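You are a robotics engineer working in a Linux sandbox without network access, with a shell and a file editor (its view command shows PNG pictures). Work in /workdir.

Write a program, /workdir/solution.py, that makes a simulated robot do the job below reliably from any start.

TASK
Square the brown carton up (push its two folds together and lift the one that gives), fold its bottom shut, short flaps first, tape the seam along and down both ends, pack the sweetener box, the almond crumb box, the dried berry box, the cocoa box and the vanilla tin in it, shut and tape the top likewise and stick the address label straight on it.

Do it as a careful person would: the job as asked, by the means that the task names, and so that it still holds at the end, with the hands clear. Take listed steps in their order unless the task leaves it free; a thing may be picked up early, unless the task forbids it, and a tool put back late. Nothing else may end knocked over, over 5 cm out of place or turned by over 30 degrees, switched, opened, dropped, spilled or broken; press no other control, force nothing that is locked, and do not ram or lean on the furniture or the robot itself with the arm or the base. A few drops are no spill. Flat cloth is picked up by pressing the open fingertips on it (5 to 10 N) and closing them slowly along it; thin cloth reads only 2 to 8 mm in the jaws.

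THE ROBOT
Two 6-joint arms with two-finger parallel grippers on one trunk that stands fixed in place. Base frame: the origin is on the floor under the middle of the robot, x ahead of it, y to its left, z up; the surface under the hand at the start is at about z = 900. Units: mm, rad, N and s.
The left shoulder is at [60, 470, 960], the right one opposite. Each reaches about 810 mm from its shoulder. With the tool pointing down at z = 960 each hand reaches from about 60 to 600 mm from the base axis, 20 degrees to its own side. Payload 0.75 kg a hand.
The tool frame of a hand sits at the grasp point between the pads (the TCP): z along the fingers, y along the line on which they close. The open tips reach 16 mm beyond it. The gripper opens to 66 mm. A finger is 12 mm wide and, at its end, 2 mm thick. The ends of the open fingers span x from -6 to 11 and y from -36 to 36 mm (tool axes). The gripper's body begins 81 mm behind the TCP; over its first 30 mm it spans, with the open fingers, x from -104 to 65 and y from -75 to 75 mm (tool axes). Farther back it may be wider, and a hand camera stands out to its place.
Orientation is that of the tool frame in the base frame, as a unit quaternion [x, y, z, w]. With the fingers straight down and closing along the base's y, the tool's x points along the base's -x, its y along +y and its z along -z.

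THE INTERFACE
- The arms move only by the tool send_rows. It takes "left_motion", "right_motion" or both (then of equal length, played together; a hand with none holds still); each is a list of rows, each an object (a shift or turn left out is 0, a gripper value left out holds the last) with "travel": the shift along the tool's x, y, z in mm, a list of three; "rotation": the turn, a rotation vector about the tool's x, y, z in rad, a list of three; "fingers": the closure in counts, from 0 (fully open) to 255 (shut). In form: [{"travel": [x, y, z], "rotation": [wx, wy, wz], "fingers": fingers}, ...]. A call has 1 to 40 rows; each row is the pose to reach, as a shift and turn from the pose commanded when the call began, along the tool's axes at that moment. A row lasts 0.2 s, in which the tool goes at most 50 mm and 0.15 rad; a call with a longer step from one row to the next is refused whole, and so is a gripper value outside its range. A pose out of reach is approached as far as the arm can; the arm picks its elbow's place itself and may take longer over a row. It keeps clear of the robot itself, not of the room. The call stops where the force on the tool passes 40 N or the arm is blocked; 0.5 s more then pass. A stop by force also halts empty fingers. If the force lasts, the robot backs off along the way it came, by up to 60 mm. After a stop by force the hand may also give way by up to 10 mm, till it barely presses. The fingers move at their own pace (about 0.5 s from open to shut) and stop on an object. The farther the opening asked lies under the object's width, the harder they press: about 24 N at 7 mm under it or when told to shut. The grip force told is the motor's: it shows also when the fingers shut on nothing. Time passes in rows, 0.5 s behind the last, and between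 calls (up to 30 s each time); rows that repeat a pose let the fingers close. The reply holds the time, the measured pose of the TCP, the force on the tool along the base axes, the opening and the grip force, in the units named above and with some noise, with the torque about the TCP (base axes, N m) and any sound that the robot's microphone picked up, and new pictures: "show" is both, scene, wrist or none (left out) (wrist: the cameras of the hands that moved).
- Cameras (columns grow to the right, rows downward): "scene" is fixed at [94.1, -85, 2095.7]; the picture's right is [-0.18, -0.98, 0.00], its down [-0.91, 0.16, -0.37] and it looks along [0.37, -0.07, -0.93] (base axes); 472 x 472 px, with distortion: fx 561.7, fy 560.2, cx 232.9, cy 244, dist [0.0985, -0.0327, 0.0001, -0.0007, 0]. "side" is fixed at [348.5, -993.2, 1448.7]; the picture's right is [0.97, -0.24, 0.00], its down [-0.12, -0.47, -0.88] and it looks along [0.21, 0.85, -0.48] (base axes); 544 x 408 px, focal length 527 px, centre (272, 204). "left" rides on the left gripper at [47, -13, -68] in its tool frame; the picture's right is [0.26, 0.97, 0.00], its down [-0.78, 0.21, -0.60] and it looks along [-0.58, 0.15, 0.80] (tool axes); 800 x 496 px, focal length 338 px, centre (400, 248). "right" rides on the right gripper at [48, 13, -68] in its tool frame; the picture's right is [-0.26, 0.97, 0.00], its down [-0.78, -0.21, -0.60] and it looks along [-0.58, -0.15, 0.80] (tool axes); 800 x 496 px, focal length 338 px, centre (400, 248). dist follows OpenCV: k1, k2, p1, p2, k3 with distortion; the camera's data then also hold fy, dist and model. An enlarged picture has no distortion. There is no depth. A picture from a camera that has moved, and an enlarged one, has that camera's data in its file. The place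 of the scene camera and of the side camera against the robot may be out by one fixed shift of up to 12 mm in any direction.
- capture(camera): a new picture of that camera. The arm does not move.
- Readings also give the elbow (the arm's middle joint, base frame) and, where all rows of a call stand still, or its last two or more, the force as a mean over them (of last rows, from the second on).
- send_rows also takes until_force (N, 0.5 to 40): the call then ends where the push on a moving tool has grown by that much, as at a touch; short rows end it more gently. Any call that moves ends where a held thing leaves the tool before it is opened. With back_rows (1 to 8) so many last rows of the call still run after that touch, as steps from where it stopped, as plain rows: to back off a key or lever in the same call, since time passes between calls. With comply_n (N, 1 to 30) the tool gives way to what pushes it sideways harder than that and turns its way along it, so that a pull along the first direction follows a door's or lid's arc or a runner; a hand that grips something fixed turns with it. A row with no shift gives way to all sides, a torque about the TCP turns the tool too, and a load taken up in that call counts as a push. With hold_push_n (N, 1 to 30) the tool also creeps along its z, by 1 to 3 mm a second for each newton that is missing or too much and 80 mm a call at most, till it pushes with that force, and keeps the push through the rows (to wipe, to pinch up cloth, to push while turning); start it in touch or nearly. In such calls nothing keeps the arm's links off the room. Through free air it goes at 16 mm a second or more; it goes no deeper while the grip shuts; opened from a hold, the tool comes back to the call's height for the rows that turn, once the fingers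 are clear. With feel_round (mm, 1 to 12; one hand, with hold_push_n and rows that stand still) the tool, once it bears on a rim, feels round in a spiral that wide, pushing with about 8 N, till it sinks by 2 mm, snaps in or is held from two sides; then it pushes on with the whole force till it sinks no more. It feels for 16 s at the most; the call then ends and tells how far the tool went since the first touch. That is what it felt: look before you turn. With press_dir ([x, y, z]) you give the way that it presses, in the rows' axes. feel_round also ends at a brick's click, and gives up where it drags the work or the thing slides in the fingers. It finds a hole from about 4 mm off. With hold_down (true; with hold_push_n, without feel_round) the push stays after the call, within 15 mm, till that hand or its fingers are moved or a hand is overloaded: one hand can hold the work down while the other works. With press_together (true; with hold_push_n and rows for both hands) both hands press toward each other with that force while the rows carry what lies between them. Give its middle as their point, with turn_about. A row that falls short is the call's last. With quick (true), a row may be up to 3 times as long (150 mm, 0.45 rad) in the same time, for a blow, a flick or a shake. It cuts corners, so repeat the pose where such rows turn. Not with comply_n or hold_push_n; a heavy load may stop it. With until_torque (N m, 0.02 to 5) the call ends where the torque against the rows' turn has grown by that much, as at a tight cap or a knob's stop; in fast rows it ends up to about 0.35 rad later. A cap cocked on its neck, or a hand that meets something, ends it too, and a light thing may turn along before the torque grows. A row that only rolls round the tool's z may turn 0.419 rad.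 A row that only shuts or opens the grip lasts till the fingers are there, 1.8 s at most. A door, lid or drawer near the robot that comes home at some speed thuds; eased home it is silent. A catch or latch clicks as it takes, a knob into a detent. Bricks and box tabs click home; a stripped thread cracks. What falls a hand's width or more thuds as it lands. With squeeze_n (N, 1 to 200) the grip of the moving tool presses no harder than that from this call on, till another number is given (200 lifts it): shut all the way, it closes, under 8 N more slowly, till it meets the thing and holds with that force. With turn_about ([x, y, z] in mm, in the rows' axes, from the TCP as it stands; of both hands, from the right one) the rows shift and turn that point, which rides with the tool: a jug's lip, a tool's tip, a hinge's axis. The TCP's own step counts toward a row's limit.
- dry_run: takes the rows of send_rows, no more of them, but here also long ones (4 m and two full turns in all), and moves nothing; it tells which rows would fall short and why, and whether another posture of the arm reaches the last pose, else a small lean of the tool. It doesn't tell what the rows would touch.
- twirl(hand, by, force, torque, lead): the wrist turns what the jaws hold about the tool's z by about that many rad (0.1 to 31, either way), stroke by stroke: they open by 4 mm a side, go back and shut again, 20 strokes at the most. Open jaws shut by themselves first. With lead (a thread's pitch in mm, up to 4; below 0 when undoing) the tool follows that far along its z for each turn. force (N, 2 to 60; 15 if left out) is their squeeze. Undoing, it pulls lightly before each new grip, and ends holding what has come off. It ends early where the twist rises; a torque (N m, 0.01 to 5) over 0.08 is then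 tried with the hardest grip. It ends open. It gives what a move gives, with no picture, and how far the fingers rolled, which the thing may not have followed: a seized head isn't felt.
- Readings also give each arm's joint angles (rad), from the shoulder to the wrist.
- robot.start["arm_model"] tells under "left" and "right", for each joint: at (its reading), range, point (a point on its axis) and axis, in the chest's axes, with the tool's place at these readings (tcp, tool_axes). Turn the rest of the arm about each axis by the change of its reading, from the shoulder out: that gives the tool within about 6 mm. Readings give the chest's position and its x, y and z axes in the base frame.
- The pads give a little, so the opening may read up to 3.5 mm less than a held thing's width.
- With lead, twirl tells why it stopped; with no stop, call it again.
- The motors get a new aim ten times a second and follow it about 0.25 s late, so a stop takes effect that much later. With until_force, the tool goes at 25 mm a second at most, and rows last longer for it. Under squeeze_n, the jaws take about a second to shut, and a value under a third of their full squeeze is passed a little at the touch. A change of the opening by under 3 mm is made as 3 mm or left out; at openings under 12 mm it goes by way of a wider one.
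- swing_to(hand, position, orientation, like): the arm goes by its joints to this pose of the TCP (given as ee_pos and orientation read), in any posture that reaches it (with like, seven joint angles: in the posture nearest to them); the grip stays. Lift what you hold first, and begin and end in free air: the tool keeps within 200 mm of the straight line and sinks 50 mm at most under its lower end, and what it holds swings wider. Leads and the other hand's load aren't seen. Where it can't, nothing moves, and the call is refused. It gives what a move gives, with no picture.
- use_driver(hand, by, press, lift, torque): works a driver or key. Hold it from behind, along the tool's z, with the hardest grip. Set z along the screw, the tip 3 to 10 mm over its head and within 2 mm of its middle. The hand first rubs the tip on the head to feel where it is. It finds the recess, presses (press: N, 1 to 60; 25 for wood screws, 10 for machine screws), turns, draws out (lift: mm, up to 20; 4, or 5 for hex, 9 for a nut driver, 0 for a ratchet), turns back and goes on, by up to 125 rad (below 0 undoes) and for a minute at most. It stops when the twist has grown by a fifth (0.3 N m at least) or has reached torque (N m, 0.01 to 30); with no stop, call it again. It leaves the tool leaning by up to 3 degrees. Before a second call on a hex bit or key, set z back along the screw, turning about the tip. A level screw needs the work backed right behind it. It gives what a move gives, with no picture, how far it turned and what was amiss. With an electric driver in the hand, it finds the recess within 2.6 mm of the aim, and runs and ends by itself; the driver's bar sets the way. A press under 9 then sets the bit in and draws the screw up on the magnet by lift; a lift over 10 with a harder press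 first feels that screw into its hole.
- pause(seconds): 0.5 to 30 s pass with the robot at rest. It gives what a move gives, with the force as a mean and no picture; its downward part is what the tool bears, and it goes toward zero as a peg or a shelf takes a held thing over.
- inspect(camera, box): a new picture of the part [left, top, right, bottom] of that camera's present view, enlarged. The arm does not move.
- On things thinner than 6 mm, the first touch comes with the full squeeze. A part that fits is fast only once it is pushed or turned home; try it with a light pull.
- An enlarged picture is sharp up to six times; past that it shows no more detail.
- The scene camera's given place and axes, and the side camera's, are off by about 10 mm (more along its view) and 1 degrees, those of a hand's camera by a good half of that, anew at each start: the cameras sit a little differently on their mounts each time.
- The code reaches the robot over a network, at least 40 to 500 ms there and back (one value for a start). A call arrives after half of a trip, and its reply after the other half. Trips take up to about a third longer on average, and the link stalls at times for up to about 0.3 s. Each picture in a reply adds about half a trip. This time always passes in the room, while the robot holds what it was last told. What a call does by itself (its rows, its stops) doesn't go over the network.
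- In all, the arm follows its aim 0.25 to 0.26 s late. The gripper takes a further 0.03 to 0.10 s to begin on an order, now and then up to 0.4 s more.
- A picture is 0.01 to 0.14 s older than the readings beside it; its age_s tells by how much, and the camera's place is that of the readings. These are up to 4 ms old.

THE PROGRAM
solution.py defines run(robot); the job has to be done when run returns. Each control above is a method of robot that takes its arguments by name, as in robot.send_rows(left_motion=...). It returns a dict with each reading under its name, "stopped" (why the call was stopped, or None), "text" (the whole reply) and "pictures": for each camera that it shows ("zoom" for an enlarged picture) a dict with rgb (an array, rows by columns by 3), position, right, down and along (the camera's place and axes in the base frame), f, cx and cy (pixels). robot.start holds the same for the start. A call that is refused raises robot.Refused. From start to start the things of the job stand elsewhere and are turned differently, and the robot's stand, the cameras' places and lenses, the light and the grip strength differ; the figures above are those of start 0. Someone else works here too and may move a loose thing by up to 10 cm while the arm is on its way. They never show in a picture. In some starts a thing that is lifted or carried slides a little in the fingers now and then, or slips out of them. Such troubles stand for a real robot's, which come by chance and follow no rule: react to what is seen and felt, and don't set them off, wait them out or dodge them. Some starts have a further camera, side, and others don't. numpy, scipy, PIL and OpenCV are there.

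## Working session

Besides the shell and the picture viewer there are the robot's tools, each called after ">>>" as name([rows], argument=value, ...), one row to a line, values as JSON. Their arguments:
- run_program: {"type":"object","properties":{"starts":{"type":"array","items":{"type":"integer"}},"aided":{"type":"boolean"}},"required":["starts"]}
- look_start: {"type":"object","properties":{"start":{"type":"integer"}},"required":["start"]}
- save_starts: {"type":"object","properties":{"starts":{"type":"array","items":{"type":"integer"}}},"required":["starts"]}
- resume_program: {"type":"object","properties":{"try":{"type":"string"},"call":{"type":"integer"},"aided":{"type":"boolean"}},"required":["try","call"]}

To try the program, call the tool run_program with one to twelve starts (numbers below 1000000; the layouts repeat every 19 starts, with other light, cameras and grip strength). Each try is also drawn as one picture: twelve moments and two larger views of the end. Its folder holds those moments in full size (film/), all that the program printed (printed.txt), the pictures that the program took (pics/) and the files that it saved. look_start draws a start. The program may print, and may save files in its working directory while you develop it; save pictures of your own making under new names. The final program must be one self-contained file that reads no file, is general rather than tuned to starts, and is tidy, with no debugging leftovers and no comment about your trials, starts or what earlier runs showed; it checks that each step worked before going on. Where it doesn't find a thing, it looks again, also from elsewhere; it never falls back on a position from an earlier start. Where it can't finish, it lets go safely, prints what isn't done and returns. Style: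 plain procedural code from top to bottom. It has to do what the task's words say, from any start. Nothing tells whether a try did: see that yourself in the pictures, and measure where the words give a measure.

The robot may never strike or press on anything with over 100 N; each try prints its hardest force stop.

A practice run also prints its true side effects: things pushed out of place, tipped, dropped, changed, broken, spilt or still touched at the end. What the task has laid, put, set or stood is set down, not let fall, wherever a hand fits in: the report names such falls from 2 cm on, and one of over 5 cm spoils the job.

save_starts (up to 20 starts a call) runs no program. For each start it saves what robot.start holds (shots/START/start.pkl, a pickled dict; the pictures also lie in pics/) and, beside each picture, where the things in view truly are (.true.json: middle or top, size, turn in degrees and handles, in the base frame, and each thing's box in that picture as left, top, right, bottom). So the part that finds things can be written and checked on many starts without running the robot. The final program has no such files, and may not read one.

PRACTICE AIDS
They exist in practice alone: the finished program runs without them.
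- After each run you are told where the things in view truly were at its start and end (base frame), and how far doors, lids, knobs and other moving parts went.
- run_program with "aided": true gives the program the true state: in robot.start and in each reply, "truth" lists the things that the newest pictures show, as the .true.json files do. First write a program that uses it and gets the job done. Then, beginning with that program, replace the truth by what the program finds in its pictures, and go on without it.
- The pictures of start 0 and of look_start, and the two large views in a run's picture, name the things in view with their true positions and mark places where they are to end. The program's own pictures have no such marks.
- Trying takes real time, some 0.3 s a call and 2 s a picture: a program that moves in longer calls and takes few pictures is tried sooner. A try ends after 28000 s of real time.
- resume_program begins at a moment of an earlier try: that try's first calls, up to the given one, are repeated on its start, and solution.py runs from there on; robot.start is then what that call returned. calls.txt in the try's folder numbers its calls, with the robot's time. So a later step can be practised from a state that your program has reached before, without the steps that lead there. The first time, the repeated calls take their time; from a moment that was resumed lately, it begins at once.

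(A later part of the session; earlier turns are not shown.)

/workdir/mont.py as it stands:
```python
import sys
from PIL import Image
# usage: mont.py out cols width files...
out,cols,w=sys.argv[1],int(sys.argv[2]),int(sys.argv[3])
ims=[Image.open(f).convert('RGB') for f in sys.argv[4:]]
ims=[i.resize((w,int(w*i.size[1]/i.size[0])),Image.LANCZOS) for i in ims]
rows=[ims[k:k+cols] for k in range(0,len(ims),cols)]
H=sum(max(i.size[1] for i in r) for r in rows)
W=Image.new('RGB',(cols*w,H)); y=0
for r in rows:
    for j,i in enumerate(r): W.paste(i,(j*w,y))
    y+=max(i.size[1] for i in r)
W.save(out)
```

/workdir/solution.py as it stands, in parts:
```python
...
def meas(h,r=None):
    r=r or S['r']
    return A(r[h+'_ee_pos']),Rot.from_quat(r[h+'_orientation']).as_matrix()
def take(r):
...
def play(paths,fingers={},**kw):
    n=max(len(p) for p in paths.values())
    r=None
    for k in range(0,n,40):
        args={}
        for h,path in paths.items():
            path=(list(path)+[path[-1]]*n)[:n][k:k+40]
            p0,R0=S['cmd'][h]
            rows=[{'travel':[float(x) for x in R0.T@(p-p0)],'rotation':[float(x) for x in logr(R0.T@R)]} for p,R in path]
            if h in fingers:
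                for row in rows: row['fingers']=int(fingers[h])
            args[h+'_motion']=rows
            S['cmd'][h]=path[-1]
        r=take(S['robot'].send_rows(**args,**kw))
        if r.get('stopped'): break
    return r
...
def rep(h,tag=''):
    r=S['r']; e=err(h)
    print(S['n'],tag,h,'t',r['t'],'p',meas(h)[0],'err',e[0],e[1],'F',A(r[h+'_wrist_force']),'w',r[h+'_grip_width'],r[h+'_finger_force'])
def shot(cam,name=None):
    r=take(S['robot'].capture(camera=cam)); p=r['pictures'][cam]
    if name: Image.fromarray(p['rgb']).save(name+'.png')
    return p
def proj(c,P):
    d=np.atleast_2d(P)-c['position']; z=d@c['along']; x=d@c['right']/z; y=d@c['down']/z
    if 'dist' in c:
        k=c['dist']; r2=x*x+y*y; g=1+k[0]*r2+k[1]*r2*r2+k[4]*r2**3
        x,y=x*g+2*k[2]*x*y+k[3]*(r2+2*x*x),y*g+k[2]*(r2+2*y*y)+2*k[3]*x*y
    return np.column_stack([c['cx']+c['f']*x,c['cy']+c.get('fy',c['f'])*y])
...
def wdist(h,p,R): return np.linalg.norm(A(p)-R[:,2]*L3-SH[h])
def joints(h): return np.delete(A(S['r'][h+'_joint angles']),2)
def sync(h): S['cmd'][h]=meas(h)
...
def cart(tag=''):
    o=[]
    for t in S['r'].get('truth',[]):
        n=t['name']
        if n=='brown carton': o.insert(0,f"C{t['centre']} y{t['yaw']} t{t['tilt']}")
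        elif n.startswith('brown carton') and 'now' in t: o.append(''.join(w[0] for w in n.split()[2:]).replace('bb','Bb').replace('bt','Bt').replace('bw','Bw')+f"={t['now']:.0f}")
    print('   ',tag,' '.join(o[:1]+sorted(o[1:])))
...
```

```bash
cd /workdir/dev && cat > lib.py <<'E'
import numpy as np, cv2, time, pickle
from PIL import Image
from scipy.spatial.transform import Rotation as Rot
np.set_printoptions(precision=1, suppress=True, linewidth=200)
A=lambda *a: np.array(a if len(a)>1 else a[0],float)
def unit(v): v=A(v); return v/np.linalg.norm(v)
def rv(v): return Rot.from_rotvec(v).as_matrix()
def logr(R): return Rot.from_matrix(R).as_rotvec()
def Ry_(a): c,s=np.cos(a),np.sin(a); return np.array([[c,0,s],[0,1,0],[-s,0,c]])
def Rz_(a): c,s=np.cos(a),np.sin(a); return np.array([[c,-s,0],[s,c,0],[0,0,1]])
def Rz(d): return Rz_(np.radians(d))
def Ry(d): return Ry_(np.radians(d))
def Rx(d): return rv([np.radians(d),0,0])
def frame(z,y=None,x=None):
    z=unit(z)
    if y is not None:
        y=A(y); y=unit(y-z*(y@z)); x=np.cross(y,z)
    else:
        x=A(x); x=unit(x-z*(x@z)); y=np.cross(z,x)
    return np.column_stack([x,y,z])
DOWN=frame([0,0,-1],[0,1,0]); UP=A(0,0,1)
def tilt(az,el,roll=0): return Rz(az)@Ry(90+el)@Rz(roll)
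SH={'left':A(60,470,960),'right':A(60,-470,960)}
L1,L2,L3,OFF=305.94,300.0,200.0,0.1974
QLO=A(-3.054,-1.815,0.035,-3.054,-1.8326,-3.054); QHI=A(3.054,1.2217,3.1067,3.054,2.199,3.054)
SGN={'left':-1,'right':1}
def fk(h,q):
    s=SGN[h]; B=Rz_(s*q[0]); F=B@Ry_(q[1]+q[2])
    R=F@Rz_(s*q[3])@Ry_(q[4])@Rz_(s*q[5])
    e=SH[h]+B@Ry_(q[1]+OFF)[:,2]*L1; w=e+F[:,2]*L2
    return w+R[:,2]*L3,R,e,w
def iks(h,p,R):
    s=SGN[h]; d=A(p)-R[:,2]*L3-SH[h]; D=np.linalg.norm(d)
    if D>L1+L2-2 or D<60: return []
    az=np.arctan2(d[1],d[0]); th=np.arctan2(np.hypot(d[0],d[1]),d[2])
    a=np.arccos((L1*L1+D*D-L2*L2)/(2*L1*D)); b=np.arccos((L2*L2+D*D-L1*L1)/(2*L2*D))
    q1=th-a-OFF; q2=th+b-q1
    M=(Rz_(az)@Ry_(q1+q2)).T@R; out=[]
    for g in (1,-1):
        q4=g*np.arccos(np.clip(M[2,2],-1,1))
        out.append(A(s*az,q1,q2,s*np.arctan2(g*M[1,2],g*M[0,2]),q4,s*np.arctan2(g*M[2,1],-g*M[2,0])))
    return out
def ik(h,p,R,near=None):
    qs=[q for q in iks(h,p,R) if (q>QLO+.03).all() and (q<QHI-.03).all()]
    if not qs: return None
    if near is None: return qs[0]
    return min(qs,key=lambda q:np.abs(q-near)[3:].sum())
def wdist(h,p,R): return np.linalg.norm(A(p)-R[:,2]*L3-SH[h])
FR=A(.0045,.008,.008,.0024,.003,.005)
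def sag(h,q):
    p,R,el,w=fk(h,q); u=A(np.cos(q[0]*SGN[h]),np.sin(q[0]*SGN[h]),0)
    g=[(el-SH[h])@u/300,(w-el)@u/300,R[:,2]@u]; tz=np.cross(R[:,2],-UP)
    return A(0,.0164*g[0]+.0097*g[1]+.0047*g[2],.011*g[1]-.002*g[2],.015*SGN[h]*tz@unit(w-el),.005*tz@R@Rz_(-SGN[h]*q[5])[:,1],0)
S={}
def meas(h,r=None):
    r=r or S['r']
    return A(r[h+'_ee_pos']),Rot.from_quat(r[h+'_orientation']).as_matrix()
def joints(h): return np.delete(A(S['r'][h+'_joint angles']),2)
def reset(h,cmd=None):
    S['goal'][h]=meas(h); S['q'][h]=joints(h); S['dir'][h]=np.zeros(6); S['trim'][h]=np.zeros(6)
    S['cmd'][h]=cmd or fk(h,joints(h)-sag(h,joints(h)))[:2]
def init(robot,state=None):
    S.update(robot=robot,r=robot.start,cmd={},goal={},q={},dir={},trim={},n=0,truth={})
    for h in SH: reset(h)
    if robot.start.get('t',1)==0: S['cams']=robot.start['pictures']
    if state: S.update(state)
    for t in robot.start.get('truth',[]): S['truth'][t['name']]=t
def ckpt(name):
    pickle.dump({k:v for k,v in S.items() if k not in('robot','r')},open(f'ck_{name}.pkl','wb')); print('CKPT',name,S['n'])
def take(r):
    S['n']+=1
    S['r']={**S['r'],**r}
    for t in r.get('truth',[]): S['truth'][t['name']]=t
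    if r.get('stopped'): print('  STOP',S['n'],r['stopped'])
    for k in r:
        if 'sound' in k or 'heard' in k: print('  SOUND',k,r[k])
    return r
def interp(p0,R0,p1,R1,n):
    w=logr(R0.T@R1)
    return [(p0+(p1-p0)*k/n,R0@rv(w*k/n)) for k in range(1,n+1)]
def nsteps(p0,R0,p1,R1,v,w):
    return max(1,int(np.ceil(max(np.linalg.norm(p1-p0)/v,np.linalg.norm(logr(R0.T@R1))/w)-1e-9)))
def commands(h,path,keep=False):
    out=[]; q=S['q'][h]; d=S['dir'][h]; trim=S['trim'][h]; g=S['goal'][h]
    for p,R in path:
        if not keep: trim=trim*np.exp(-np.linalg.norm(p-g[0])/200-np.linalg.norm(logr(R.T@g[1])))
        g=(p,R)
        qn=ik(h,p+trim[:3],rv(trim[3:])@R,q)
        if qn is None or np.abs(qn-q).max()>0.9: raise ValueError(f'{h} cannot reach {p} z={R[:,2]*100} d={wdist(h,p,R):.0f} q={q} -> {iks(h,p,R)}')
        d=np.clip(d+(qn-q)/(.5*FR),-1,1); q=qn
        out.append(fk(h,q-sag(h,q)+FR*d)[:2])
    return out,(q,d,trim,g)
def play(paths,fingers={},keep=False,**kw):
    n=max(len(p) for p in paths.values()); cm={}; st={}
    for h,path in paths.items(): cm[h],st[h]=commands(h,(list(path)+[path[-1]]*n)[:n],keep)
    for h in paths: S['q'][h],S['dir'][h],S['trim'][h],S['goal'][h]=st[h]
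    rows={h:[] for h in paths}; cur=dict(S['cmd'])
    for i in range(n):
        m=max(nsteps(*cur[h],*cm[h][i],49,.148) for h in paths)
        for h in paths:
            f=fingers.get(h); f=f[min(i,len(f)-1)] if isinstance(f,list) else f
            rows[h]+=[(p,R,f) for p,R in interp(*cur[h],*cm[h][i],m)]; cur[h]=cm[h][i]
    n=len(rows[h]); size=int(np.ceil(n/np.ceil(n/40))); k=0
    while k<n:
        args={}; m=size
        for h in paths:
            for i,(p,R,f) in enumerate(rows[h][k:k+size]):
                if np.linalg.norm(logr(S['cmd'][h][1].T@R))>2.8: m=min(m,i); break
        for h in paths:
            p0,R0=S['cmd'][h]
            args[h+'_motion']=[{'travel':(R0.T@(p-p0)).tolist(),'rotation':logr(R0.T@R).tolist(),**({} if f is None else {'fingers':int(f)})} for p,R,f in rows[h][k:k+m]]
            S['cmd'][h]=rows[h][k:k+m][-1][:2]
        k+=m
        r=take(S['robot'].send_rows(**args,**kw))
        if 'short' in r['text']: print('  SHORT',S['n'],[l for l in r['text'].split('\n') if 'short' in l])
        if r.get('stopped'):
            for h in paths: reset(h,meas(h))
            break
    return r
def move(v=30,w=0.12,fingers={},kw={},hold=0,keep=False,**goals):
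    goals={h:(g if isinstance(g,list) else [g]) for h,g in goals.items()}
    m=max(len(g) for g in goals.values())
    paths={h:[] for h in goals}; cur={h:S['goal'][h] for h in goals}
    for i in range(m):
        nx={}
        for h,g in goals.items():
            p,R=g[min(i,len(g)-1)]
            nx[h]=(cur[h][0] if p is None else A(p),cur[h][1] if R is None else R)
        n=max(nsteps(*cur[h],*nx[h],v,w) for h in goals)
        for h in goals: paths[h]+=interp(*cur[h],*nx[h],n)
        cur=nx
    for h in goals: paths[h]+=[paths[h][-1]]*hold
    return play(paths,fingers,keep,**kw)
def by(h,*d): return (S['goal'][h][0]+A(*d),None)
def grip(h,f,**kw): return play({h:[S['goal'][h]]},{h:f},**kw)
def err(h):
    p,R=meas(h); pc,Rc=S['goal'][h]
    return p-pc,logr(R@Rc.T)
def settle(*hands,tol=1.0,n=3):
    for _ in range(n):
        hs=[h for h in hands if np.linalg.norm(err(h)[0])>tol]
        if not hs: break
        for h in hs: S['trim'][h]=S['trim'][h]-0.8*np.concatenate(err(h))
        play({h:[S['goal'][h]] for h in hs})
def swing(h,p,R,near=None):
    q=ik(h,p,R,near); assert q is not None,('no ik',h,p,wdist(h,p,R),iks(h,p,R))
    pc,Rc=fk(h,q-sag(h,q))[:2]
    r=take(S['robot'].swing_to(hand=h,position=pc.tolist(),orientation=Rot.from_matrix(Rc).as_quat().tolist(),like=np.insert(q,2,0).tolist()))
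    reset(h,(pc,Rc)); S['goal'][h]=(A(p),R); S['q'][h]=q
    return r
def touch(h,d,far,step=4):
    d=unit(d); gone=0; slow=0
    while gone<far:
        p=meas(h)[0]; move(**{h:by(h,d*step)},v=step/2,keep=True); gone+=step
        if (meas(h)[0]-p)@d<0.25*step and err(h)[0]@d<-2.5: return True
    return False
def rep(h,tag=''):
    r=S['r']; e=err(h)
    print(S['n'],tag,h[0],'p',meas(h)[0],'e',e[0],np.degrees(e[1]),'F',A(r[h+'_wrist_force']).round(0),'w',r[h+'_grip_width'])
def shot(cam,name=None):
    r=take(S['robot'].capture(camera=cam)); p=r['pictures'][cam]
    if name: Image.fromarray(p['rgb']).save(name+'.png')
    return p
def proj(c,P):
    d=np.atleast_2d(P)-c['position']; z=d@c['along']; x=d@c['right']/z; y=d@c['down']/z
    if 'dist' in c:
        k=c['dist']; r2=x*x+y*y; g=1+k[0]*r2+k[1]*r2*r2+k[4]*r2**3
        x,y=x*g+2*k[2]*x*y+k[3]*(r2+2*x*x),y*g+k[2]*(r2+2*y*y)+2*k[3]*x*y
    return np.column_stack([c['cx']+c['f']*x,c['cy']+c.get('fy',c['f'])*y])
def zoom(cam,P,rad,name=None):
    c=S['cams'][cam]; u=proj(c,A(P))[0]; h,w=c['rgb'].shape[:2]
    s=min(h/2,rad*c['f']/np.linalg.norm(A(P)-c['position'])); sx=s*w/h
    u=np.clip(u,[sx,s],[w-sx,h-s])
    r=take(S['robot'].inspect(camera=cam,box=[int(max(0,u[0]-sx)),int(max(0,u[1]-s)),int(min(w,u[0]+sx)),int(min(h,u[1]+s))]))
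    p=r['pictures']['zoom']
    if name: Image.fromarray(p['rgb']).save(name+'.png')
    return p
def T(name): return S['truth'].get(name) or S['truth'].get('brown carton '+name)
def tip(p,R,d=16): return (A(p)-R[:,2]*d,R)
def az(h,p): return np.degrees(np.arctan2(p[1]-SH[h][1],p[0]-SH[h][0]))
def cart(tag=''):
    o=['']
    for t in S['r'].get('truth',[]):
        n=t['name']
        if n=='brown carton': o[0]=f"C{A(t['centre']).astype(int)} y{t['yaw']:.0f} t{t['tilt']}"
        elif n.startswith('brown carton') and 'now' in t and (abs(t['now'])>=.5):
            w=n.split(); o.append(w[2][0].upper()+w[3][0]+f"={t['now']:.1f}".replace('.0',''))
    print('   ',tag,' '.join(o[:1]+sorted(o[1:])))
E
cat > mk.py <<'E'
#!/usr/bin/env python3
"mk.py [run:ckpt] files... -> solution.py"
import sys,pickle,base64,zlib,glob,numpy as np
a=sys.argv[1:]; pre='STATE=None\n'
if ':' in a[0]:
    run,ck=a.pop(0).split(':'); d=glob.glob(f'/workdir/runs/{run}*')[0]
    st=pickle.load(open(f'{d}/ck_{ck}.pkl','rb'))
    for c in st.get('cams',{}).values(): c['rgb']=np.zeros_like(c['rgb'])
    print(d.split('/')[-1],'call',st['n'])
    pre='import pickle,base64,zlib\nSTATE=pickle.loads(zlib.decompress(base64.b64decode(%r)))\n'%base64.b64encode(zlib.compress(pickle.dumps(st))).decode()
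open('/workdir/solution.py','w').write(pre+''.join(open('/workdir/dev/'+f).read()+'\n' for f in a))
E
chmod +x mk.py; cat > e7.py <<'E'
def run(robot):
    init(robot,STATE)
    x,yl,yr=465,-90,-445
    RL=tilt(-70,55,90); RR=tilt(90,66,90)
    swing('right',*tip([x,yr-14,1040],RR)); swing('left',*tip([x-40,yl+60,1080],RL))
    move(left=tip([x,yl+12,990],RL),right=tip([x,yr-12,990],RR),fingers={'left':255,'right':255})
    move(left=tip([x,yl+12,915],RL),right=tip([x,yr-12,915],RR),v=20); rep('left');rep('right')
    settle('left','right'); rep('left');rep('right')
    z0={}
    for h in SH:
        touch(h,-UP,30); rep(h,'table'); z0[h]=meas(h)[0][2]
    S['z0']=z0; ckpt('a')
    for h,dz in [('left',1.5),('right',7)]:
        p=S['goal'][h][0].copy(); p[2]=z0[h]+dz
        move(**{h:(p,None)}); settle(h,tol=.7); rep(h)
    move(left=by('left',0,-13,0),right=by('right',0,13,0),v=4,keep=True); rep('left');rep('right'); cart()
    zoom('scene',[x,yl,905],35,'l0'); zoom('scene',[x,yr,905],35,'r0')
    for k in range(5):
        move(left=by('left',0,-2,0),right=by('right',0,10,3),v=4,keep=True); rep('right'); cart()
    rep('left')
    for k in range(4):
        move(right=by('right',0,3,12),v=4,keep=True); rep('right'); cart()
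    zoom('scene',[475,-230,950],230,'a90')
E
./mk.py lib.py e7.py
```

```text
(no output)
```

>>> run_program(starts=[16], aided=true)

```text
start 16: the program ran to its end; ended at 54 s after 37 calls; force stops 0; side effects: parcel is still touched; picture: runs/010_start16/film.png
truly, at the start (base frame, mm): brown carton middle [475.0, -195.0, 902.0], turned -90.0 degrees; sweetener box middle [560.0, 120.0, 932.0], turned -90.0 degrees; brown carton inside top [432.0, -195.0, 976.0], turned -90.0 degrees; almond crumb box middle [560.0, 40.0, 932.0], turned -90.0 degrees; dried berry box middle [385.0, 175.0, 931.0], turned -90.0 degrees; cocoa box middle [385.0, 265.0, 931.0], turned -90.0 degrees; vanilla tin middle [400.0, 80.0, 934.0], turned -90.0 degrees; address label middle [521.0, 250.0, 989.0], turned -90.0 degrees; brown carton left bottom flap middle [393.0, -162.0, 908.0], turned to 0.0 degrees (shut 90.0, open 0.0); brown carton front bottom flap middle [389.0, -195.0, 902.0], turned to 0.0 degrees (shut 90.0, open 0.0); brown carton left wall middle [475.0, -162.0, 908.0], turned to 2.0 degrees (shut 90.0, open 0.0); brown carton back bottom flap middle [389.0, -340.0, 911.0], turned to 0.0 degrees (shut 90.0, open 0.0); brown carton left top flap middle [556.0, -162.0, 908.0], turned to 0.0 degrees (shut 90.0, open 0.0); brown carton right bottom flap middle [393.0, -373.0, 904.0], turned to -0.0 degrees (shut 90.0, open 0.0); brown carton front top flap middle [560.0, -195.0, 902.0], turned to 0.0 degrees (shut 90.0, open 0.0); brown carton back wall middle [475.0, -340.0, 911.0], turned to 178.0 degrees (shut 90.0, open 0.0)
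truly, at the end (base frame, mm): brown carton middle [473.0, -209.0, 902.0], turned -89.0 degrees; sweetener box middle [560.0, 120.0, 932.0], turned -90.0 degrees; brown carton inside top [431.0, -210.0, 976.0], turned -89.0 degrees; almond crumb box middle [560.0, 40.0, 932.0], turned -90.0 degrees; dried berry box middle [385.0, 175.0, 931.0], turned -90.0 degrees; cocoa box middle [385.0, 265.0, 931.0], turned -90.0 degrees; vanilla tin middle [400.0, 80.0, 934.0], turned -90.0 degrees; address label middle [521.0, 250.0, 989.0], turned -90.0 degrees; brown carton left wall middle [472.0, -177.0, 908.0], turned to 2.0 degrees (shut 90.0, open 0.0); brown carton right wall middle [477.0, -387.0, 904.0], turned to 2.0 degrees (shut 90.0, open 0.0); brown carton back wall middle [476.0, -354.0, 911.0], turned to 178.0 degrees (shut 90.0, open 0.0); brown carton left bottom flap middle [391.0, -179.0, 908.0], turned to 0.0 degrees (shut 90.0, open 0.0); brown carton right bottom flap middle [396.0, -389.0, 904.0], turned to -0.0 degrees (shut 90.0, open 0.0); brown carton back bottom flap middle [391.0, -356.0, 911.0], turned to 0.0 degrees (shut 90.0, open 0.0); brown carton left top flap middle [553.0, -175.0, 908.0], turned to 0.0 degrees (shut 90.0, open 0.0); brown carton right top flap middle [558.0, -385.0, 904.0], turned to -0.0 degrees (shut 90.0, open 0.0)
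truly, parts that move: brown carton left bottom flap turns from 90 (shut) to 0 (open) degrees: 0 at the start, 0 to 0 on the way, 0 at the end; brown carton front bottom flap turns from 90 (shut) to 0 (open) degrees: 0 at the start, 0 to 0 on the way, 0 at the end; brown carton left wall turns from 90 (shut) to 0 (open) degrees: 2 at the start, 2 to 2 on the way, 2 at the end; brown carton back bottom flap turns from 90 (shut) to 0 (open) degrees: 0 at the start, 0 to 0 on the way, 0 at the end; brown carton left top flap turns from 90 (shut) to 0 (open) degrees: 0 at the start, 0 to 0 on the way, 0 at the end; brown carton right bottom flap turns from 90 (shut) to 0 (open) degrees: -0 at the start, -0 to -0 on the way, -0 at the end; brown carton front top flap turns from 90 (shut) to 0 (open) degrees: 0 at the start, 0 to 0 on the way, 0 at the end; brown carton back wall turns from 90 (shut) to 0 (open) degrees: 178 at the start, 178 to 178 on the way, 178 at the end
4  l p [462.2 -67.4 929.3] e [0.3 2.  1.2] [-0.1 -0.1  0.3] F [ 7. -7.  1.] w 0.0
4  r p [ 466.9 -460.5  933. ] e [1.9 3.  3.4] [ 0.1 -0.3  0.3] F [-0.  1.  6.] w 0.0
7  l p [462.1 -68.8 926.5] e [ 0.2  0.6 -1.6] [0.2 0.3 0.2] F [ 1. -1.  2.] w 0.0
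7  r p [ 463.5 -465.5  929.3] e [-1.5 -2.  -0.3] [-0.1  0.7 -0.6] F [-8.  2.  1.] w 0.0
12 table l p [460.2 -70.6 911.8] e [-1.7 -1.2  3.7] [-0.4  0.1  0.1] F [ 3. -4.  9.] w 0.0
16 table r p [ 466.4 -462.4  921.8] e [1.4 1.1 8.2] [ 0.  -0.6 -0.3] F [-2.  1. 15.] w 0.0
CKPT a 16
20  l p [461.6 -69.6 911.9] e [-0.3 -0.2 -1.4] [0.1 0.  0.3] F [-2.  0. -0.] w 0.0
24  r p [ 465.8 -465.3  929.3] e [ 0.8 -1.8  0.5] [ 0.1 -0.1 -0.2] F [10. -2. -0.] w 0.0
25  l p [465.6 -80.2 912.1] e [ 3.7  2.2 -1.2] [ 0.6 -0.   1.1] F [-7. 11.  1.] w 0.0
25  r p [ 465.1 -453.8  929.2] e [ 0.1 -3.3  0.4] [ 0.  -0.1 -0.2] F [10. -2.  0.] w 0.0
     C[ 474 -200  902] y-90 t0 Bw=178 Lw=2 Rw=2
28  r p [ 465.2 -442.9  932.2] e [ 0.2 -2.4  0.4] [-0.1 -0.2 -0.3] F [10. -3. -1.] w 0.0
     C[ 474 -201  902] y-89 t0 Bw=178 Lw=2 Rw=2
29  r p [ 464.4 -433.4  934.2] e [-0.6 -2.9 -0.6] [-0.1 -0.1 -0.2] F [ 9. -2. -0.] w 0.0
     C[ 473 -203  902] y-89 t0 Bw=178 Lw=2 Rw=2
30  r p [ 463.5 -424.1  935.9] e [-1.5 -3.6 -1.9] [-0.1  0.2 -0.3] F [ 5. -2. -3.] w 0.0
     C[ 473 -206  902] y-89 t0 Bw=178 Lw=2 Rw=2
31  r p [ 462.7 -413.9  939. ] e [-2.3 -3.4 -1.8] [ 0.   0.5 -0.5] F [ 2. -1. -3.] w 0.0
     C[ 473 -208  902] y-89 t0 Bw=178 Lw=2 Rw=2
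32  r p [ 464.2 -403.8  944.3] e [-0.8 -3.3  0.5] [ 0.1  0.3 -0.5] F [ 2. -2. -4.] w 0.0
     C[ 473 -209  902] y-89 t0 Bw=178 Lw=2 Rw=2
32  l p [464.8 -89.3 912.3] e [ 2.9  3.1 -1. ] [0.5 0.1 0.7] F [-12.  16.  -2.] w 0.0
33  r p [ 463.8 -400.9  956.2] e [-1.2 -3.4  0.4] [-0.1  0.  -0.2] F [ 0. -1. -5.] w 0.0
     C[ 473 -209  902] y-89 t0 Bw=178 Lw=2 Rw=2
34  r p [ 464.2 -397.1  967.1] e [-0.8 -2.6 -0.7] [-0.1  0.  -0.2] F [ 0. -0. -5.] w 0.0
     C[ 473 -209  902] y-89 t0 Bw=178 Lw=2 Rw=2
35  r p [ 464.4 -395.1  980.3] e [-0.6 -3.6  0.5] [-0.1 -0.  -0.4] F [-0. -0. -5.] w 0.0
     C[ 473 -209  902] y-89 t0 Bw=178 Lw=2 Rw=2
36  r p [ 464.5 -392.2  991.9] e [-0.5 -3.7  0.1] [-0.2  0.  -0.2] F [-1. -1. -6.] w 0.0
     C[ 473 -209  902] y-89 t0 Bw=178 Lw=2 Rw=2
```

```bash
cd /workdir/runs/010_start16; python3 ../../mont.py ../../pics/a.png 3 420 l0.png r0.png a90.png
```

```text
(no output)
```

View /workdir/pics/a.png

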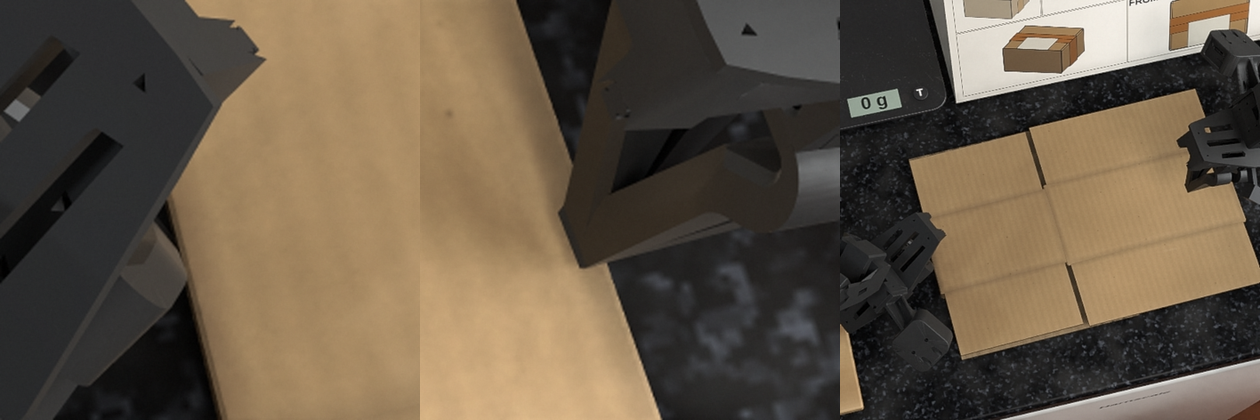

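```bash
cd /workdir/dev && cat > e7.py <<'E'
def run(robot):
    init(robot,STATE)
    x,yl,yr=475,-90,-445
    RL=tilt(-70,58,90); RR=tilt(90,62,90)
    move(left=by('left',-20,50,90),right=tip([x,yr-12,990],tilt(90,90,90)))
    move(right=tip([x,yr-12,906],tilt(90,90,90)),v=20); settle('right')
    move(right=by('right',0,48,0),v=10); cart()
    t=T('right wall'); yr=t['centre'][1]-72.5; yl=yr+355; x=t['centre'][0]
    move(right=[by('right',0,-8,30),tip([x,yr-10,950],RR)],left=tip([x,yl+12,960],RL))
    move(left=tip([x,yl+10,915],RL),right=tip([x,yr-10,915],RR),v=20); rep('left');rep('right')
    z0={}
    for h in SH:
        touch(h,-UP,30); rep(h,'table'); z0[h]=meas(h)[0][2]
    S['z0']=z0; ckpt('a')
    for h,dz in [('left',1.5),('right',5.5)]:
        p=S['goal'][h][0].copy(); p[2]=z0[h]+dz
        move(**{h:(p,None)}); settle(h,tol=.7); rep(h)
    move(left=by('left',0,-13,0),right=by('right',0,13,0),v=4,keep=True); rep('left');rep('right'); cart()
    zoom('scene',[x,yr,905],35,'r0')
    for k in range(5):
        move(left=by('left',0,-2,0),right=by('right',0,10,3),v=4,keep=True); rep('right'); cart()
    rep('left')
    for k in range(4):
        move(right=by('right',0,3,12),v=4,keep=True); rep('right'); cart()
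    zoom('scene',[475,-230,950],230,'a90')
E
./mk.py 010:a lib.py e7.py
```

```text
010_start16 call 16
```

>>> resume_program(try="010_start16", call=16, aided=true)

```text
start 16: the program ran to its end; ended at 75 s after 34 calls; force stops 0; side effects: parcel is still touched; picture: runs/011_start16/film.png
truly, at the start (base frame, mm): brown carton middle [475.0, -195.0, 902.0], turned -90.0 degrees; sweetener box middle [560.0, 120.0, 932.0], turned -90.0 degrees; brown carton inside top [432.0, -195.0, 976.0], turned -90.0 degrees; almond crumb box middle [560.0, 40.0, 932.0], turned -90.0 degrees; dried berry box middle [385.0, 175.0, 931.0], turned -90.0 degrees; cocoa box middle [385.0, 265.0, 931.0], turned -90.0 degrees; vanilla tin middle [400.0, 80.0, 934.0], turned -90.0 degrees; address label middle [521.0, 250.0, 989.0], turned -90.0 degrees; brown carton left bottom flap middle [393.0, -162.0, 908.0], turned to 0.0 degrees (shut 90.0, open 0.0); brown carton front bottom flap middle [389.0, -195.0, 902.0], turned to 0.0 degrees (shut 90.0, open 0.0); brown carton left wall middle [475.0, -162.0, 908.0], turned to 2.0 degrees (shut 90.0, open 0.0); brown carton back bottom flap middle [389.0, -340.0, 911.0], turned to 0.0 degrees (shut 90.0, open 0.0); brown carton left top flap middle [556.0, -162.0, 908.0], turned to 0.0 degrees (shut 90.0, open 0.0); brown carton right bottom flap middle [393.0, -373.0, 904.0], turned to -0.0 degrees (shut 90.0, open 0.0); brown carton front top flap middle [560.0, -195.0, 902.0], turned to 0.0 degrees (shut 90.0, open 0.0); brown carton back wall middle [475.0, -340.0, 911.0], turned to 178.0 degrees (shut 90.0, open 0.0)
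truly, at the end (base frame, mm): brown carton middle [474.0, -176.0, 902.0], turned -90.0 degrees; sweetener box middle [560.0, 120.0, 932.0], turned -90.0 degrees; brown carton inside top [432.0, -176.0, 976.0], turned -90.0 degrees; almond crumb box middle [560.0, 40.0, 932.0], turned -90.0 degrees; dried berry box middle [385.0, 175.0, 931.0], turned -90.0 degrees; cocoa box middle [385.0, 265.0, 931.0], turned -90.0 degrees; vanilla tin middle [399.0, 81.0, 934.0], turned -90.0 degrees; address label middle [521.0, 250.0, 989.0], turned -90.0 degrees; brown carton left wall middle [474.0, -144.0, 908.0], turned to 2.0 degrees (shut 90.0, open 0.0); brown carton back wall middle [474.0, -321.0, 911.0], turned to 178.0 degrees (shut 90.0, open 0.0); brown carton right wall middle [474.0, -354.0, 904.0], turned to 2.0 degrees (shut 90.0, open 0.0); brown carton left bottom flap middle [392.0, -144.0, 908.0], turned to 0.0 degrees (shut 90.0, open 0.0); brown carton left top flap middle [555.0, -143.0, 908.0], turned to 0.0 degrees (shut 90.0, open 0.0); brown carton right top flap middle [555.0, -354.0, 904.0], turned to -0.0 degrees (shut 90.0, open 0.0); brown carton back top flap middle [559.0, -321.0, 911.0], turned to 0.0 degrees (shut 90.0, open 0.0); brown carton right bottom flap middle [393.0, -354.0, 904.0], turned to -0.0 degrees (shut 90.0, open 0.0)
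truly, parts that move: brown carton left bottom flap turns from 90 (shut) to 0 (open) degrees: 0 at the start, 0 to 0 on the way, 0 at the end; brown carton front bottom flap turns from 90 (shut) to 0 (open) degrees: 0 at the start, 0 to 0 on the way, 0 at the end; brown carton left wall turns from 90 (shut) to 0 (open) degrees: 2 at the start, 2 to 2 on the way, 2 at the end; brown carton back bottom flap turns from 90 (shut) to 0 (open) degrees: 0 at the start, 0 to 0 on the way, 0 at the end; brown carton left top flap turns from 90 (shut) to 0 (open) degrees: 0 at the start, 0 to 0 on the way, 0 at the end; brown carton right bottom flap turns from 90 (shut) to 0 (open) degrees: -0 at the start, -0 to -0 on the way, -0 at the end; brown carton front top flap turns from 90 (shut) to 0 (open) degrees: 0 at the start, 0 to 0 on the way, 0 at the end; brown carton back wall turns from 90 (shut) to 0 (open) degrees: 178 at the start, 178 to 178 on the way, 178 at the end
     C[ 473 -156  902] y-90 t0 Bw=178 Lw=2 Rw=2
24  l p [474.5 -32.3 932.6] e [3.4 1.2 4. ] [-0.3 -0.3 -0. ] F [ 1. -2.  3.] w 0.0
24  r p [ 474.7 -423.6  930.1] e [0.7 0.4 1. ] [ 0.1 -0.1 -0. ] F [ 2. -0.  3.] w 0.0
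30 table l p [473.8 -32.9 912.6] e [2.7 0.6 8. ] [-0.6 -0.5  0.2] F [ 4. -4. 10.] w 0.0
32 table r p [ 475.6 -423.6  924.6] e [1.6 0.4 3.5] [ 0.2 -0.1 -0.3] F [2. 0. 9.] w 0.0
CKPT a 32
36  l p [472.1 -35.2 915.5] e [ 1.  -1.7  1.4] [-0.2 -0.6 -0.1] F [ 1. -1.  3.] w 0.0
38  r p [ 473.9 -424.   929.7] e [-0.1  0.  -0.4] [0.  0.2 0.2] F [-1. -0. -5.] w 0.0
39  l p [472.3 -45.2 912.8] e [ 1.2  1.3 -1.3] [ 0.3 -0.2 -0. ] F [-10.  14.  -1.] w 0.0
39  r p [ 475.6 -411.4  931.1] e [ 1.6 -0.4  1. ] [ 0.4 -0.4 -0.3] F [10. -2. -1.] w 0.0
     C[ 474 -164  902] y-90 t0 Bw=178 Lw=2 Rw=2
41  r p [ 474.5 -400.5  934.3] e [0.5 0.5 1.2] [ 0.2 -0.3 -0.3] F [ 9. -1. -2.] w 0.0
     C[ 474 -167  902] y-90 t0 Bw=178 Lw=2 Rw=2
42  r p [ 474.2 -391.3  936.8] e [ 0.2 -0.3  0.7] [ 0.2  0.2 -0.5] F [-1. -1. -3.] w 0.0
     C[ 474 -169  902] y-90 t0 Bw=178 Lw=2 Rw=2
43  r p [ 475.3 -382.3  938.9] e [ 1.3 -1.3 -0.2] [0.2 0.  0. ] F [-0. -1. -4.] w 0.0
     C[ 474 -172  902] y-90 t0 Bw=178 Lw=2 Rw=2
44  r p [ 475.6 -371.   942.5] e [1.6 0.  0.4] [ 0.2 -0.1 -0. ] F [-0. -1. -6.] w 0.0
     C[ 474 -174  902] y-90 t0 Bw=178 Lw=2 Rw=2
45  r p [ 475.3 -361.7  944.5] e [ 1.3 -0.7 -0.6] [ 0.2  0.  -0.1] F [ 0. -0. -6.] w 0.0
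     C[ 474 -175  902] y-90 t0 Bw=178 Lw=2 Rw=2
45  l p [472.2 -56.3 913.1] e [ 1.1  0.2 -1. ] [ 0.3 -0.1  0.1] F [-11.  13.  -2.] w 0.0
46  r p [ 473.7 -357.7  957.6] e [-0.3  0.3  0.5] [ 0.1 -0.   0.1] F [-1. -1. -6.] w 0.0
     C[ 474 -175  902] y-90 t0 Bw=178 Lw=2 Rw=2
47  r p [ 473.8 -354.6  968.5] e [-0.2  0.4 -0.6] [0.  0.1 0.1] F [ 0. -1. -5.] w 0.0
     C[ 474 -176  902] y-90 t0 Bw=178 Lw=2 Rw=2
48  r p [ 474.1 -351.4  980.2] e [ 0.1  0.6 -0.9] [0.  0.1 0.1] F [-0. -0. -5.] w 0.0
     C[ 474 -176  902] y-90 t0 Bw=178 Lw=2 Rw=2
49  r p [ 474.8 -349.2  992.5] e [ 0.8 -0.2 -0.6] [0.  0.1 0. ] F [-0. -1. -5.] w 0.0
     C[ 474 -176  902] y-90 t0 Bw=178 Lw=2 Rw=2
```

```bash
cd /workdir/dev && cat > ortho.py <<'E'
exec(open('/workdir/dev/lib.py').read())
import json
def load(png):
    c={k:(A(v) if isinstance(v,list) else v) for k,v in json.load(open(png[:-4]+'.json')).items()}
    c['rgb']=np.array(Image.open(png).convert('RGB')); return c
def ortho(c,x0,x1,y0,y1,z,s,grid=10):
    xs=np.arange(x1,x0,-1/s); ys=np.arange(y1,y0,-1/s)
    X,Y=np.meshgrid(xs,ys,indexing='ij'); u=proj(c,np.column_stack([X.ravel(),Y.ravel(),np.full(X.size,z)])).astype(np.float32).reshape(*X.shape,2)
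    im=cv2.remap(c['rgb'],u[...,0]-.5,u[...,1]-.5,cv2.INTER_CUBIC)
    if grid:
        for x in range(int(x0//grid+1)*grid,int(x1),grid):
            for y in range(int(y0//grid+1)*grid,int(y1),grid):
                cv2.circle(im,(int((y1-y)*s),int((x1-x)*s)),2 if x%50==0 and y%50==0 else 1,(0,255,255),-1)
            if x%50==0: cv2.putText(im,str(x),(0,int((x1-x)*s)),0,.4,(255,255,0))
        for y in range(int(y0//50+1)*50,int(y1),50): cv2.putText(im,str(y),(int((y1-y)*s)-12,10),0,.4,(255,255,0))
    return im
E
python3 - <<'E'
exec(open('/workdir/dev/ortho.py').read())
c=load('/workdir/runs/005_start16/pics/002_zoom.png')
Image.fromarray(np.hstack([ortho(c,300,640,-630,-430,z,2.6) for z in (955,902)])).save('/workdir/pics/a.png')
E
```

```text
(no output)
```

View /workdir/pics/a.png

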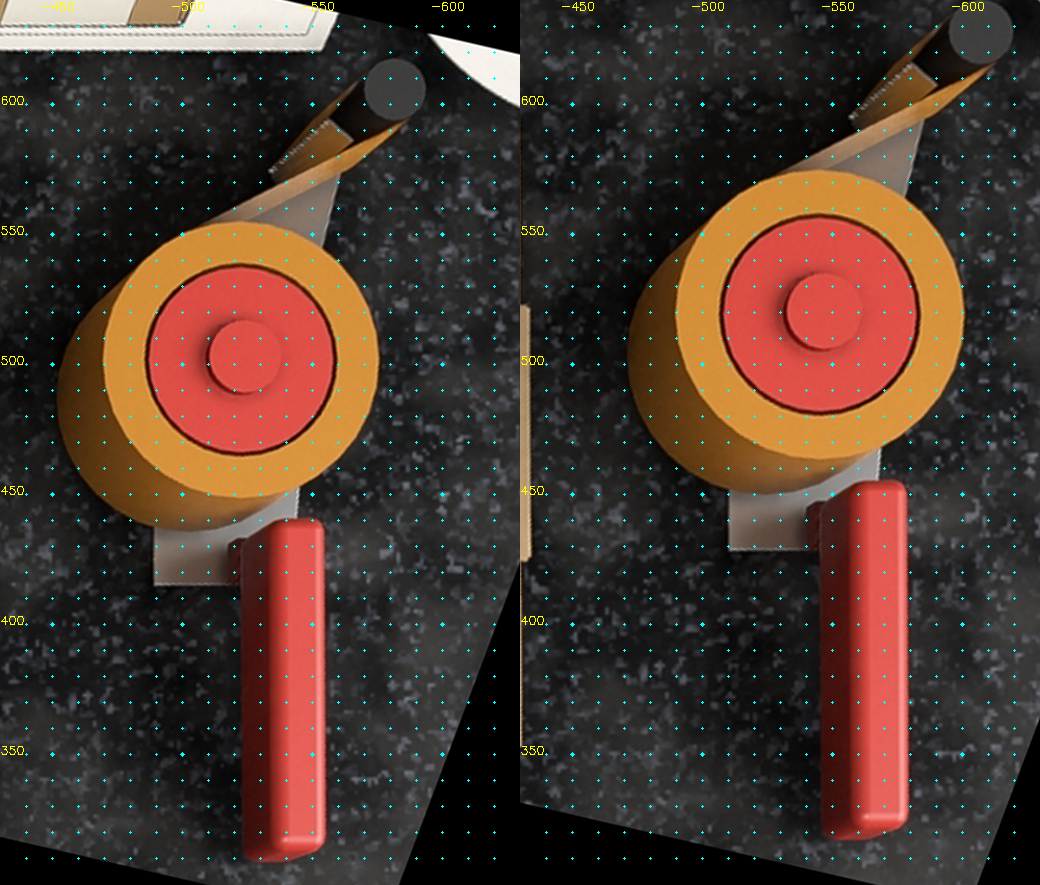

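```bash
cd /workdir/dev && cat >> lib.py <<'E'
def handpts(h,w=0):
    P=[]
    for s in (1,-1):
        for z,xs,ys in [(-20,(-15,19),(0,14)),(-52,(-29,29),(3,27)),(-75,(-20,20),(27,))]:
            P+=[(x,s*(w/2+y),z,0) for x in xs for y in ys]
    P+=[(x,y,z,0) for x in(-22,22) for y in(-75,-50,-25,0,25,50,75) for z in(-78,-108)]
    P+=[(55,15*SGN[h],-76,14),(35,15*SGN[h],-86,6)]+[(x,y,z,0) for x in(-104,-80,-55) for y in(-22,22) for z in(-98,-140)]
    P+=[(0,0,z,35) for z in(-135,-165,-200)]
    return A(P)
def body(h,p,R,w=0,q=None):
    P=handpts(h,w); out=np.column_stack([p+P[:,:3]@R.T,P[:,3]])
    q=ik(h,p,R) if q is None else q
    if q is not None:
        _,_,e,wr=fk(h,q); out=np.vstack([out,[[*(wr+(e-wr)*t),36] for t in np.linspace(.15,1,7)]])
    return out
def sdf(P,ob):
    c,R,hs=ob; d=(P[:,:3]-c)@R
    d=np.abs(d)-hs if len(hs)==3 else np.column_stack([np.hypot(d[:,0],d[:,1])-hs[0],np.abs(d[:,2])-hs[1]])
    return np.linalg.norm(np.maximum(d,0),axis=1)+np.minimum(d.max(1),0)-(P[:,3] if P.shape[1]>3 else 0)
def clear(h,p,R,obs,w=0):
    P=body(h,p,R,w); return min((round(float(sdf(P,o).min())),n) for n,o in obs.items())
def gunobs(c,yaw):
    R=Rz(yaw); c=A(c[0],c[1],929)
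    return {'roll':(c+R@A(37,9,0),R,A(54,29)),'handle':(c+R@A(-90,-18,-5),R,A(64,11,23)),'guntip':(c+R@A(120,-40,0),R,A(34,24,29))}
def world():
    o={}
    for n in ['sweetener box','almond crumb box','dried berry box','cocoa box','vanilla tin']:
        t=T(n); o[n.split()[0]]=(A(t['centre']),Rz(t['yaw']),A(t['size'])/2)
    s=S.setdefault('S0',A(T('sweetener box')['centre'])*[1,1,0])
    o['board']=(s+A(-90,45,907),np.eye(3),A(150,160,7)); o['feeder']=(s+A(-13,130,951),np.eye(3),A(62,60,38))
    o['sheet']=(s+A(185,-505,1033),Ry(30),A(5,230,155)); o['counter']=(s+A(40,0,880),np.eye(3),A(300,1500,20))
    t=T('red tape gun'); o.update(gunobs(t['centre'],t['yaw']) if t else gunobs(s+A(-90,-670,0),0))
    return o
E
cat > e7.py <<'E'
def run(robot):
    init(robot,STATE)
    t=T('right wall'); yr=t['centre'][1]-72.5; yl=yr+355; x=t['centre'][0]
    RR=tilt(50,56,0); print(clear('right',*tip([x-10,yr-10,903],RR),world()))
    move(right=[by('right',0,0,50),tip([x-10,yr-10,950],RR)])
    move(right=tip([x-10,yr-10,915],RR),v=20)
    z0=S['z0']
    touch('right',-UP,30); rep('right','table'); z0['right']=meas('right')[0][2]
    ckpt('a')
    for h,dz in [('left',1.5),('right',1.5)]:
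        p=S['goal'][h][0].copy(); p[2]=z0[h]+dz
        move(**{h:(p,None)}); settle(h,tol=.7); rep(h)
    move(left=by('left',0,-11,0),right=by('right',0,13,0),v=4,keep=True); rep('left');rep('right'); cart()
    zoom('scene',[x,yr,905],35,'r0')
    for k in range(5):
        move(left=by('left',0,-2,0),right=by('right',0,10,2),v=4,keep=True); rep('right'); cart()
    rep('left')
    for k in range(4):
        move(right=by('right',0,3,12),v=4,keep=True); rep('right'); cart()
    zoom('scene',[475,-230,950],230,'a90')
E
./mk.py 011:a lib.py e7.py
```

```text
011_start16 call 32
```

```bash
cd /workdir; cat runs/011_start16/calls.txt | head -20 | tail -6; wc -l runs/011_start16/calls.txt
```

```text
15 23.6 s send_rows
16 25.0 s send_rows
17 26.9 s send_rows
18 28.8 s send_rows
19 29.9 s send_rows
20 31.1 s send_rows
50 runs/011_start16/calls.txt
```

>>> resume_program(try="011_start16", call=32, aided=true)

```text
start 16: the program ran to its end; ended at 87 s after 26 calls; force stops 0; side effects: parcel is still touched; parcel right is still touched; parcel left is still touched; picture: runs/012_start16/film.png
truly, at the start (base frame, mm): brown carton middle [475.0, -195.0, 902.0], turned -90.0 degrees; sweetener box middle [560.0, 120.0, 932.0], turned -90.0 degrees; brown carton inside top [432.0, -195.0, 976.0], turned -90.0 degrees; almond crumb box middle [560.0, 40.0, 932.0], turned -90.0 degrees; dried berry box middle [385.0, 175.0, 931.0], turned -90.0 degrees; cocoa box middle [385.0, 265.0, 931.0], turned -90.0 degrees; vanilla tin middle [400.0, 80.0, 934.0], turned -90.0 degrees; address label middle [521.0, 250.0, 989.0], turned -90.0 degrees; brown carton left bottom flap middle [393.0, -162.0, 908.0], turned to 0.0 degrees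 (shut 90.0, open 0.0); brown carton front bottom flap middle [389.0, -195.0, 902.0], turned to 0.0 degrees (shut 90.0, open 0.0); brown carton left wall middle [475.0, -162.0, 908.0], turned to 2.0 degrees (shut 90.0, open 0.0); brown carton back bottom flap middle [389.0, -340.0, 911.0], turned to 0.0 degrees (shut 90.0, open 0.0); brown carton left top flap middle [556.0, -162.0, 908.0], turned to 0.0 degrees (shut 90.0, open 0.0); brown carton right bottom flap middle [393.0, -373.0, 904.0], turned to -0.0 degrees (shut 90.0, open 0.0); brown carton front top flap middle [560.0, -195.0, 902.0], turned to 0.0 degrees (shut 90.0, open 0.0); brown carton back wall middle [475.0, -340.0, 911.0], turned to 178.0 degrees (shut 90.0, open 0.0)
truly, at the end (base frame, mm): brown carton middle [501.0, -138.0, 919.0], turned -94.0 degrees; sweetener box middle [560.0, 120.0, 932.0], turned -90.0 degrees; brown carton inside top [459.0, -123.0, 992.0], turned -94.0 degrees; almond crumb box middle [560.0, 40.0, 932.0], turned -90.0 degrees; dried berry box middle [385.0, 175.0, 931.0], turned -90.0 degrees; cocoa box middle [385.0, 265.0, 931.0], turned -90.0 degrees; vanilla tin middle [399.0, 81.0, 934.0], turned -90.0 degrees; address label middle [521.0, 250.0, 989.0], turned -90.0 degrees; brown carton left wall middle [503.0, -105.0, 920.0], turned to 2.0 degrees (shut 90.0, open 0.0); brown carton right wall middle [489.0, -312.0, 950.0], turned to 2.0 degrees (shut 90.0, open 0.0); brown carton right bottom flap middle [408.0, -307.0, 950.0], turned to -0.0 degrees (shut 90.0, open 0.0); brown carton left bottom flap middle [422.0, -99.0, 920.0], turned to 0.0 degrees (shut 90.0, open 0.0); brown carton left top flap middle [584.0, -110.0, 920.0], turned to 0.0 degrees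 (shut 90.0, open 0.0); brown carton back wall middle [492.0, -279.0, 951.0], turned to 178.0 degrees (shut 90.0, open 0.0); brown carton right top flap middle [570.0, -317.0, 950.0], turned to -0.0 degrees (shut 90.0, open 0.0); brown carton back bottom flap middle [407.0, -273.0, 951.0], turned to 0.0 degrees (shut 90.0, open 0.0)
truly, parts that move: brown carton left bottom flap turns from 90 (shut) to 0 (open) degrees: 0 at the start, 0 to 0 on the way, 0 at the end; brown carton front bottom flap turns from 90 (shut) to 0 (open) degrees: 0 at the start, 0 to 0 on the way, 0 at the end; brown carton left wall turns from 90 (shut) to 0 (open) degrees: 2 at the start, 2 to 2 on the way, 2 at the end; brown carton back bottom flap turns from 90 (shut) to 0 (open) degrees: 0 at the start, 0 to 0 on the way, 0 at the end; brown carton left top flap turns from 90 (shut) to 0 (open) degrees: 0 at the start, 0 to 0 on the way, 0 at the end; brown carton right bottom flap turns from 90 (shut) to 0 (open) degrees: -0 at the start, -0 to -0 on the way, -0 at the end; brown carton front top flap turns from 90 (shut) to 0 (open) degrees: 0 at the start, 0 to 0 on the way, 0 at the end; brown carton back wall turns from 90 (shut) to 0 (open) degrees: 178 at the start, 178 to 178 on the way, 178 at the end
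(11, 'roll')
38 table r p [ 458.3 -423.5  916.9] e [ 0.1 -0.1  4.6] [ 0.1 -0.3 -0.3] F [-2. -0. 11.] w 0.0
CKPT a 38
42  l p [468.5 -33.4 912.7] e [-2.6  0.1 -1.4] [ 0.4  0.6 -0.1] F [-10.  10.  -0.] w 0.0
46  r p [ 456.6 -422.1  917.2] e [-1.6  1.3 -1.2] [-0.1  0.1  0.1] F [ 2.  2. -3.] w 0.0
47  l p [476.7 -39.6 912.9] e [ 5.6  4.9 -1.2] [0.7 0.1 0.5] F [-12.  16.   0.] w 0.0
47  r p [ 459.7 -418.1  917.3] e [ 1.5 -7.7 -1.1] [-0.5 -0.4 -0.9] F [ 8. -5.  1.] w 0.0
     C[ 477 -158  902] y-90 t0 Bw=178 Lw=2 Rw=2
49  r p [ 460.3 -415.2  917.8] e [  2.1 -14.8  -2.6] [-0.8 -0.4 -1.6] F [ 7. -8. -1.] w 0.0
     C[ 479 -156  902] y-91 t0 Bw=178 Lw=2 Rw=2
50  r p [ 460.1 -411.1  918.5] e [  1.9 -20.7  -3.9] [-1.   0.  -2.3] F [  3. -10.  -2.] w 0.0
     C[ 483 -152  902] y-92 t0 Bw=178 Lw=2 Rw=2
51  r p [ 461.8 -406.5  919.8] e [  3.6 -26.1  -4.6] [-1.6 -0.4 -2.8] F [  1. -12.  -5.] w 0.0
     C[ 488 -148  902] y-92 t0 Bw=178 Lw=2 Rw=2
52  r p [ 464.7 -403.4  923.3] e [  6.5 -33.   -3.1] [-1.5 -0.3 -3.8] F [ -2. -16.  -5.] w 0.0
     C[ 493 -145  903] y-93 t1 Bw=178 Lw=2 Rw=2
53  r p [ 466.6 -398.3  924.9] e [  8.4 -37.9  -3.5] [-1.7 -0.7 -4.3] F [ -2. -18.  -5.] w 0.0
     C[ 498 -141  904] y-94 t1 Bw=178 Lw=2 Rw=2
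53  l p [503.4 -23.7 912.6] e [32.3 30.8 -1.5] [ 1.7 -0.2  3.3] F [-13.  26.   2.] w 0.0
54  r p [ 466.5 -396.1  936.6] e [  8.3 -38.7  -3.8] [-1.8 -0.7 -4.5] F [ -2. -17.  -5.] w 0.0
     C[ 499 -140  907] y-94 t3 Bw=178 Lw=2 Rw=2
55  r p [ 468.2 -394.9  949.8] e [ 10.  -40.5  -2.6] [-1.8 -0.7 -4.7] F [ -2. -19.  -4.] w 0.0
     C[ 500 -139  911] y-94 t5 Bw=178 Lw=2 Rw=2
56  r p [ 469.  -392.7  963.3] e [ 10.8 -41.3  -1.1] [-2.  -0.8 -4.6] F [ -2. -18.  -4.] w 0.0
     C[ 500 -138  915] y-94 t7 Bw=178 Lw=2 Rw=2
57  r p [ 468.8 -390.8  975.7] e [ 10.6 -42.4  -0.7] [-2.  -0.9 -4.7] F [ -2. -19.  -4.] w 0.0
     C[ 501 -138  919] y-94 t9 Bw=178 Lw=2 Rw=2
```

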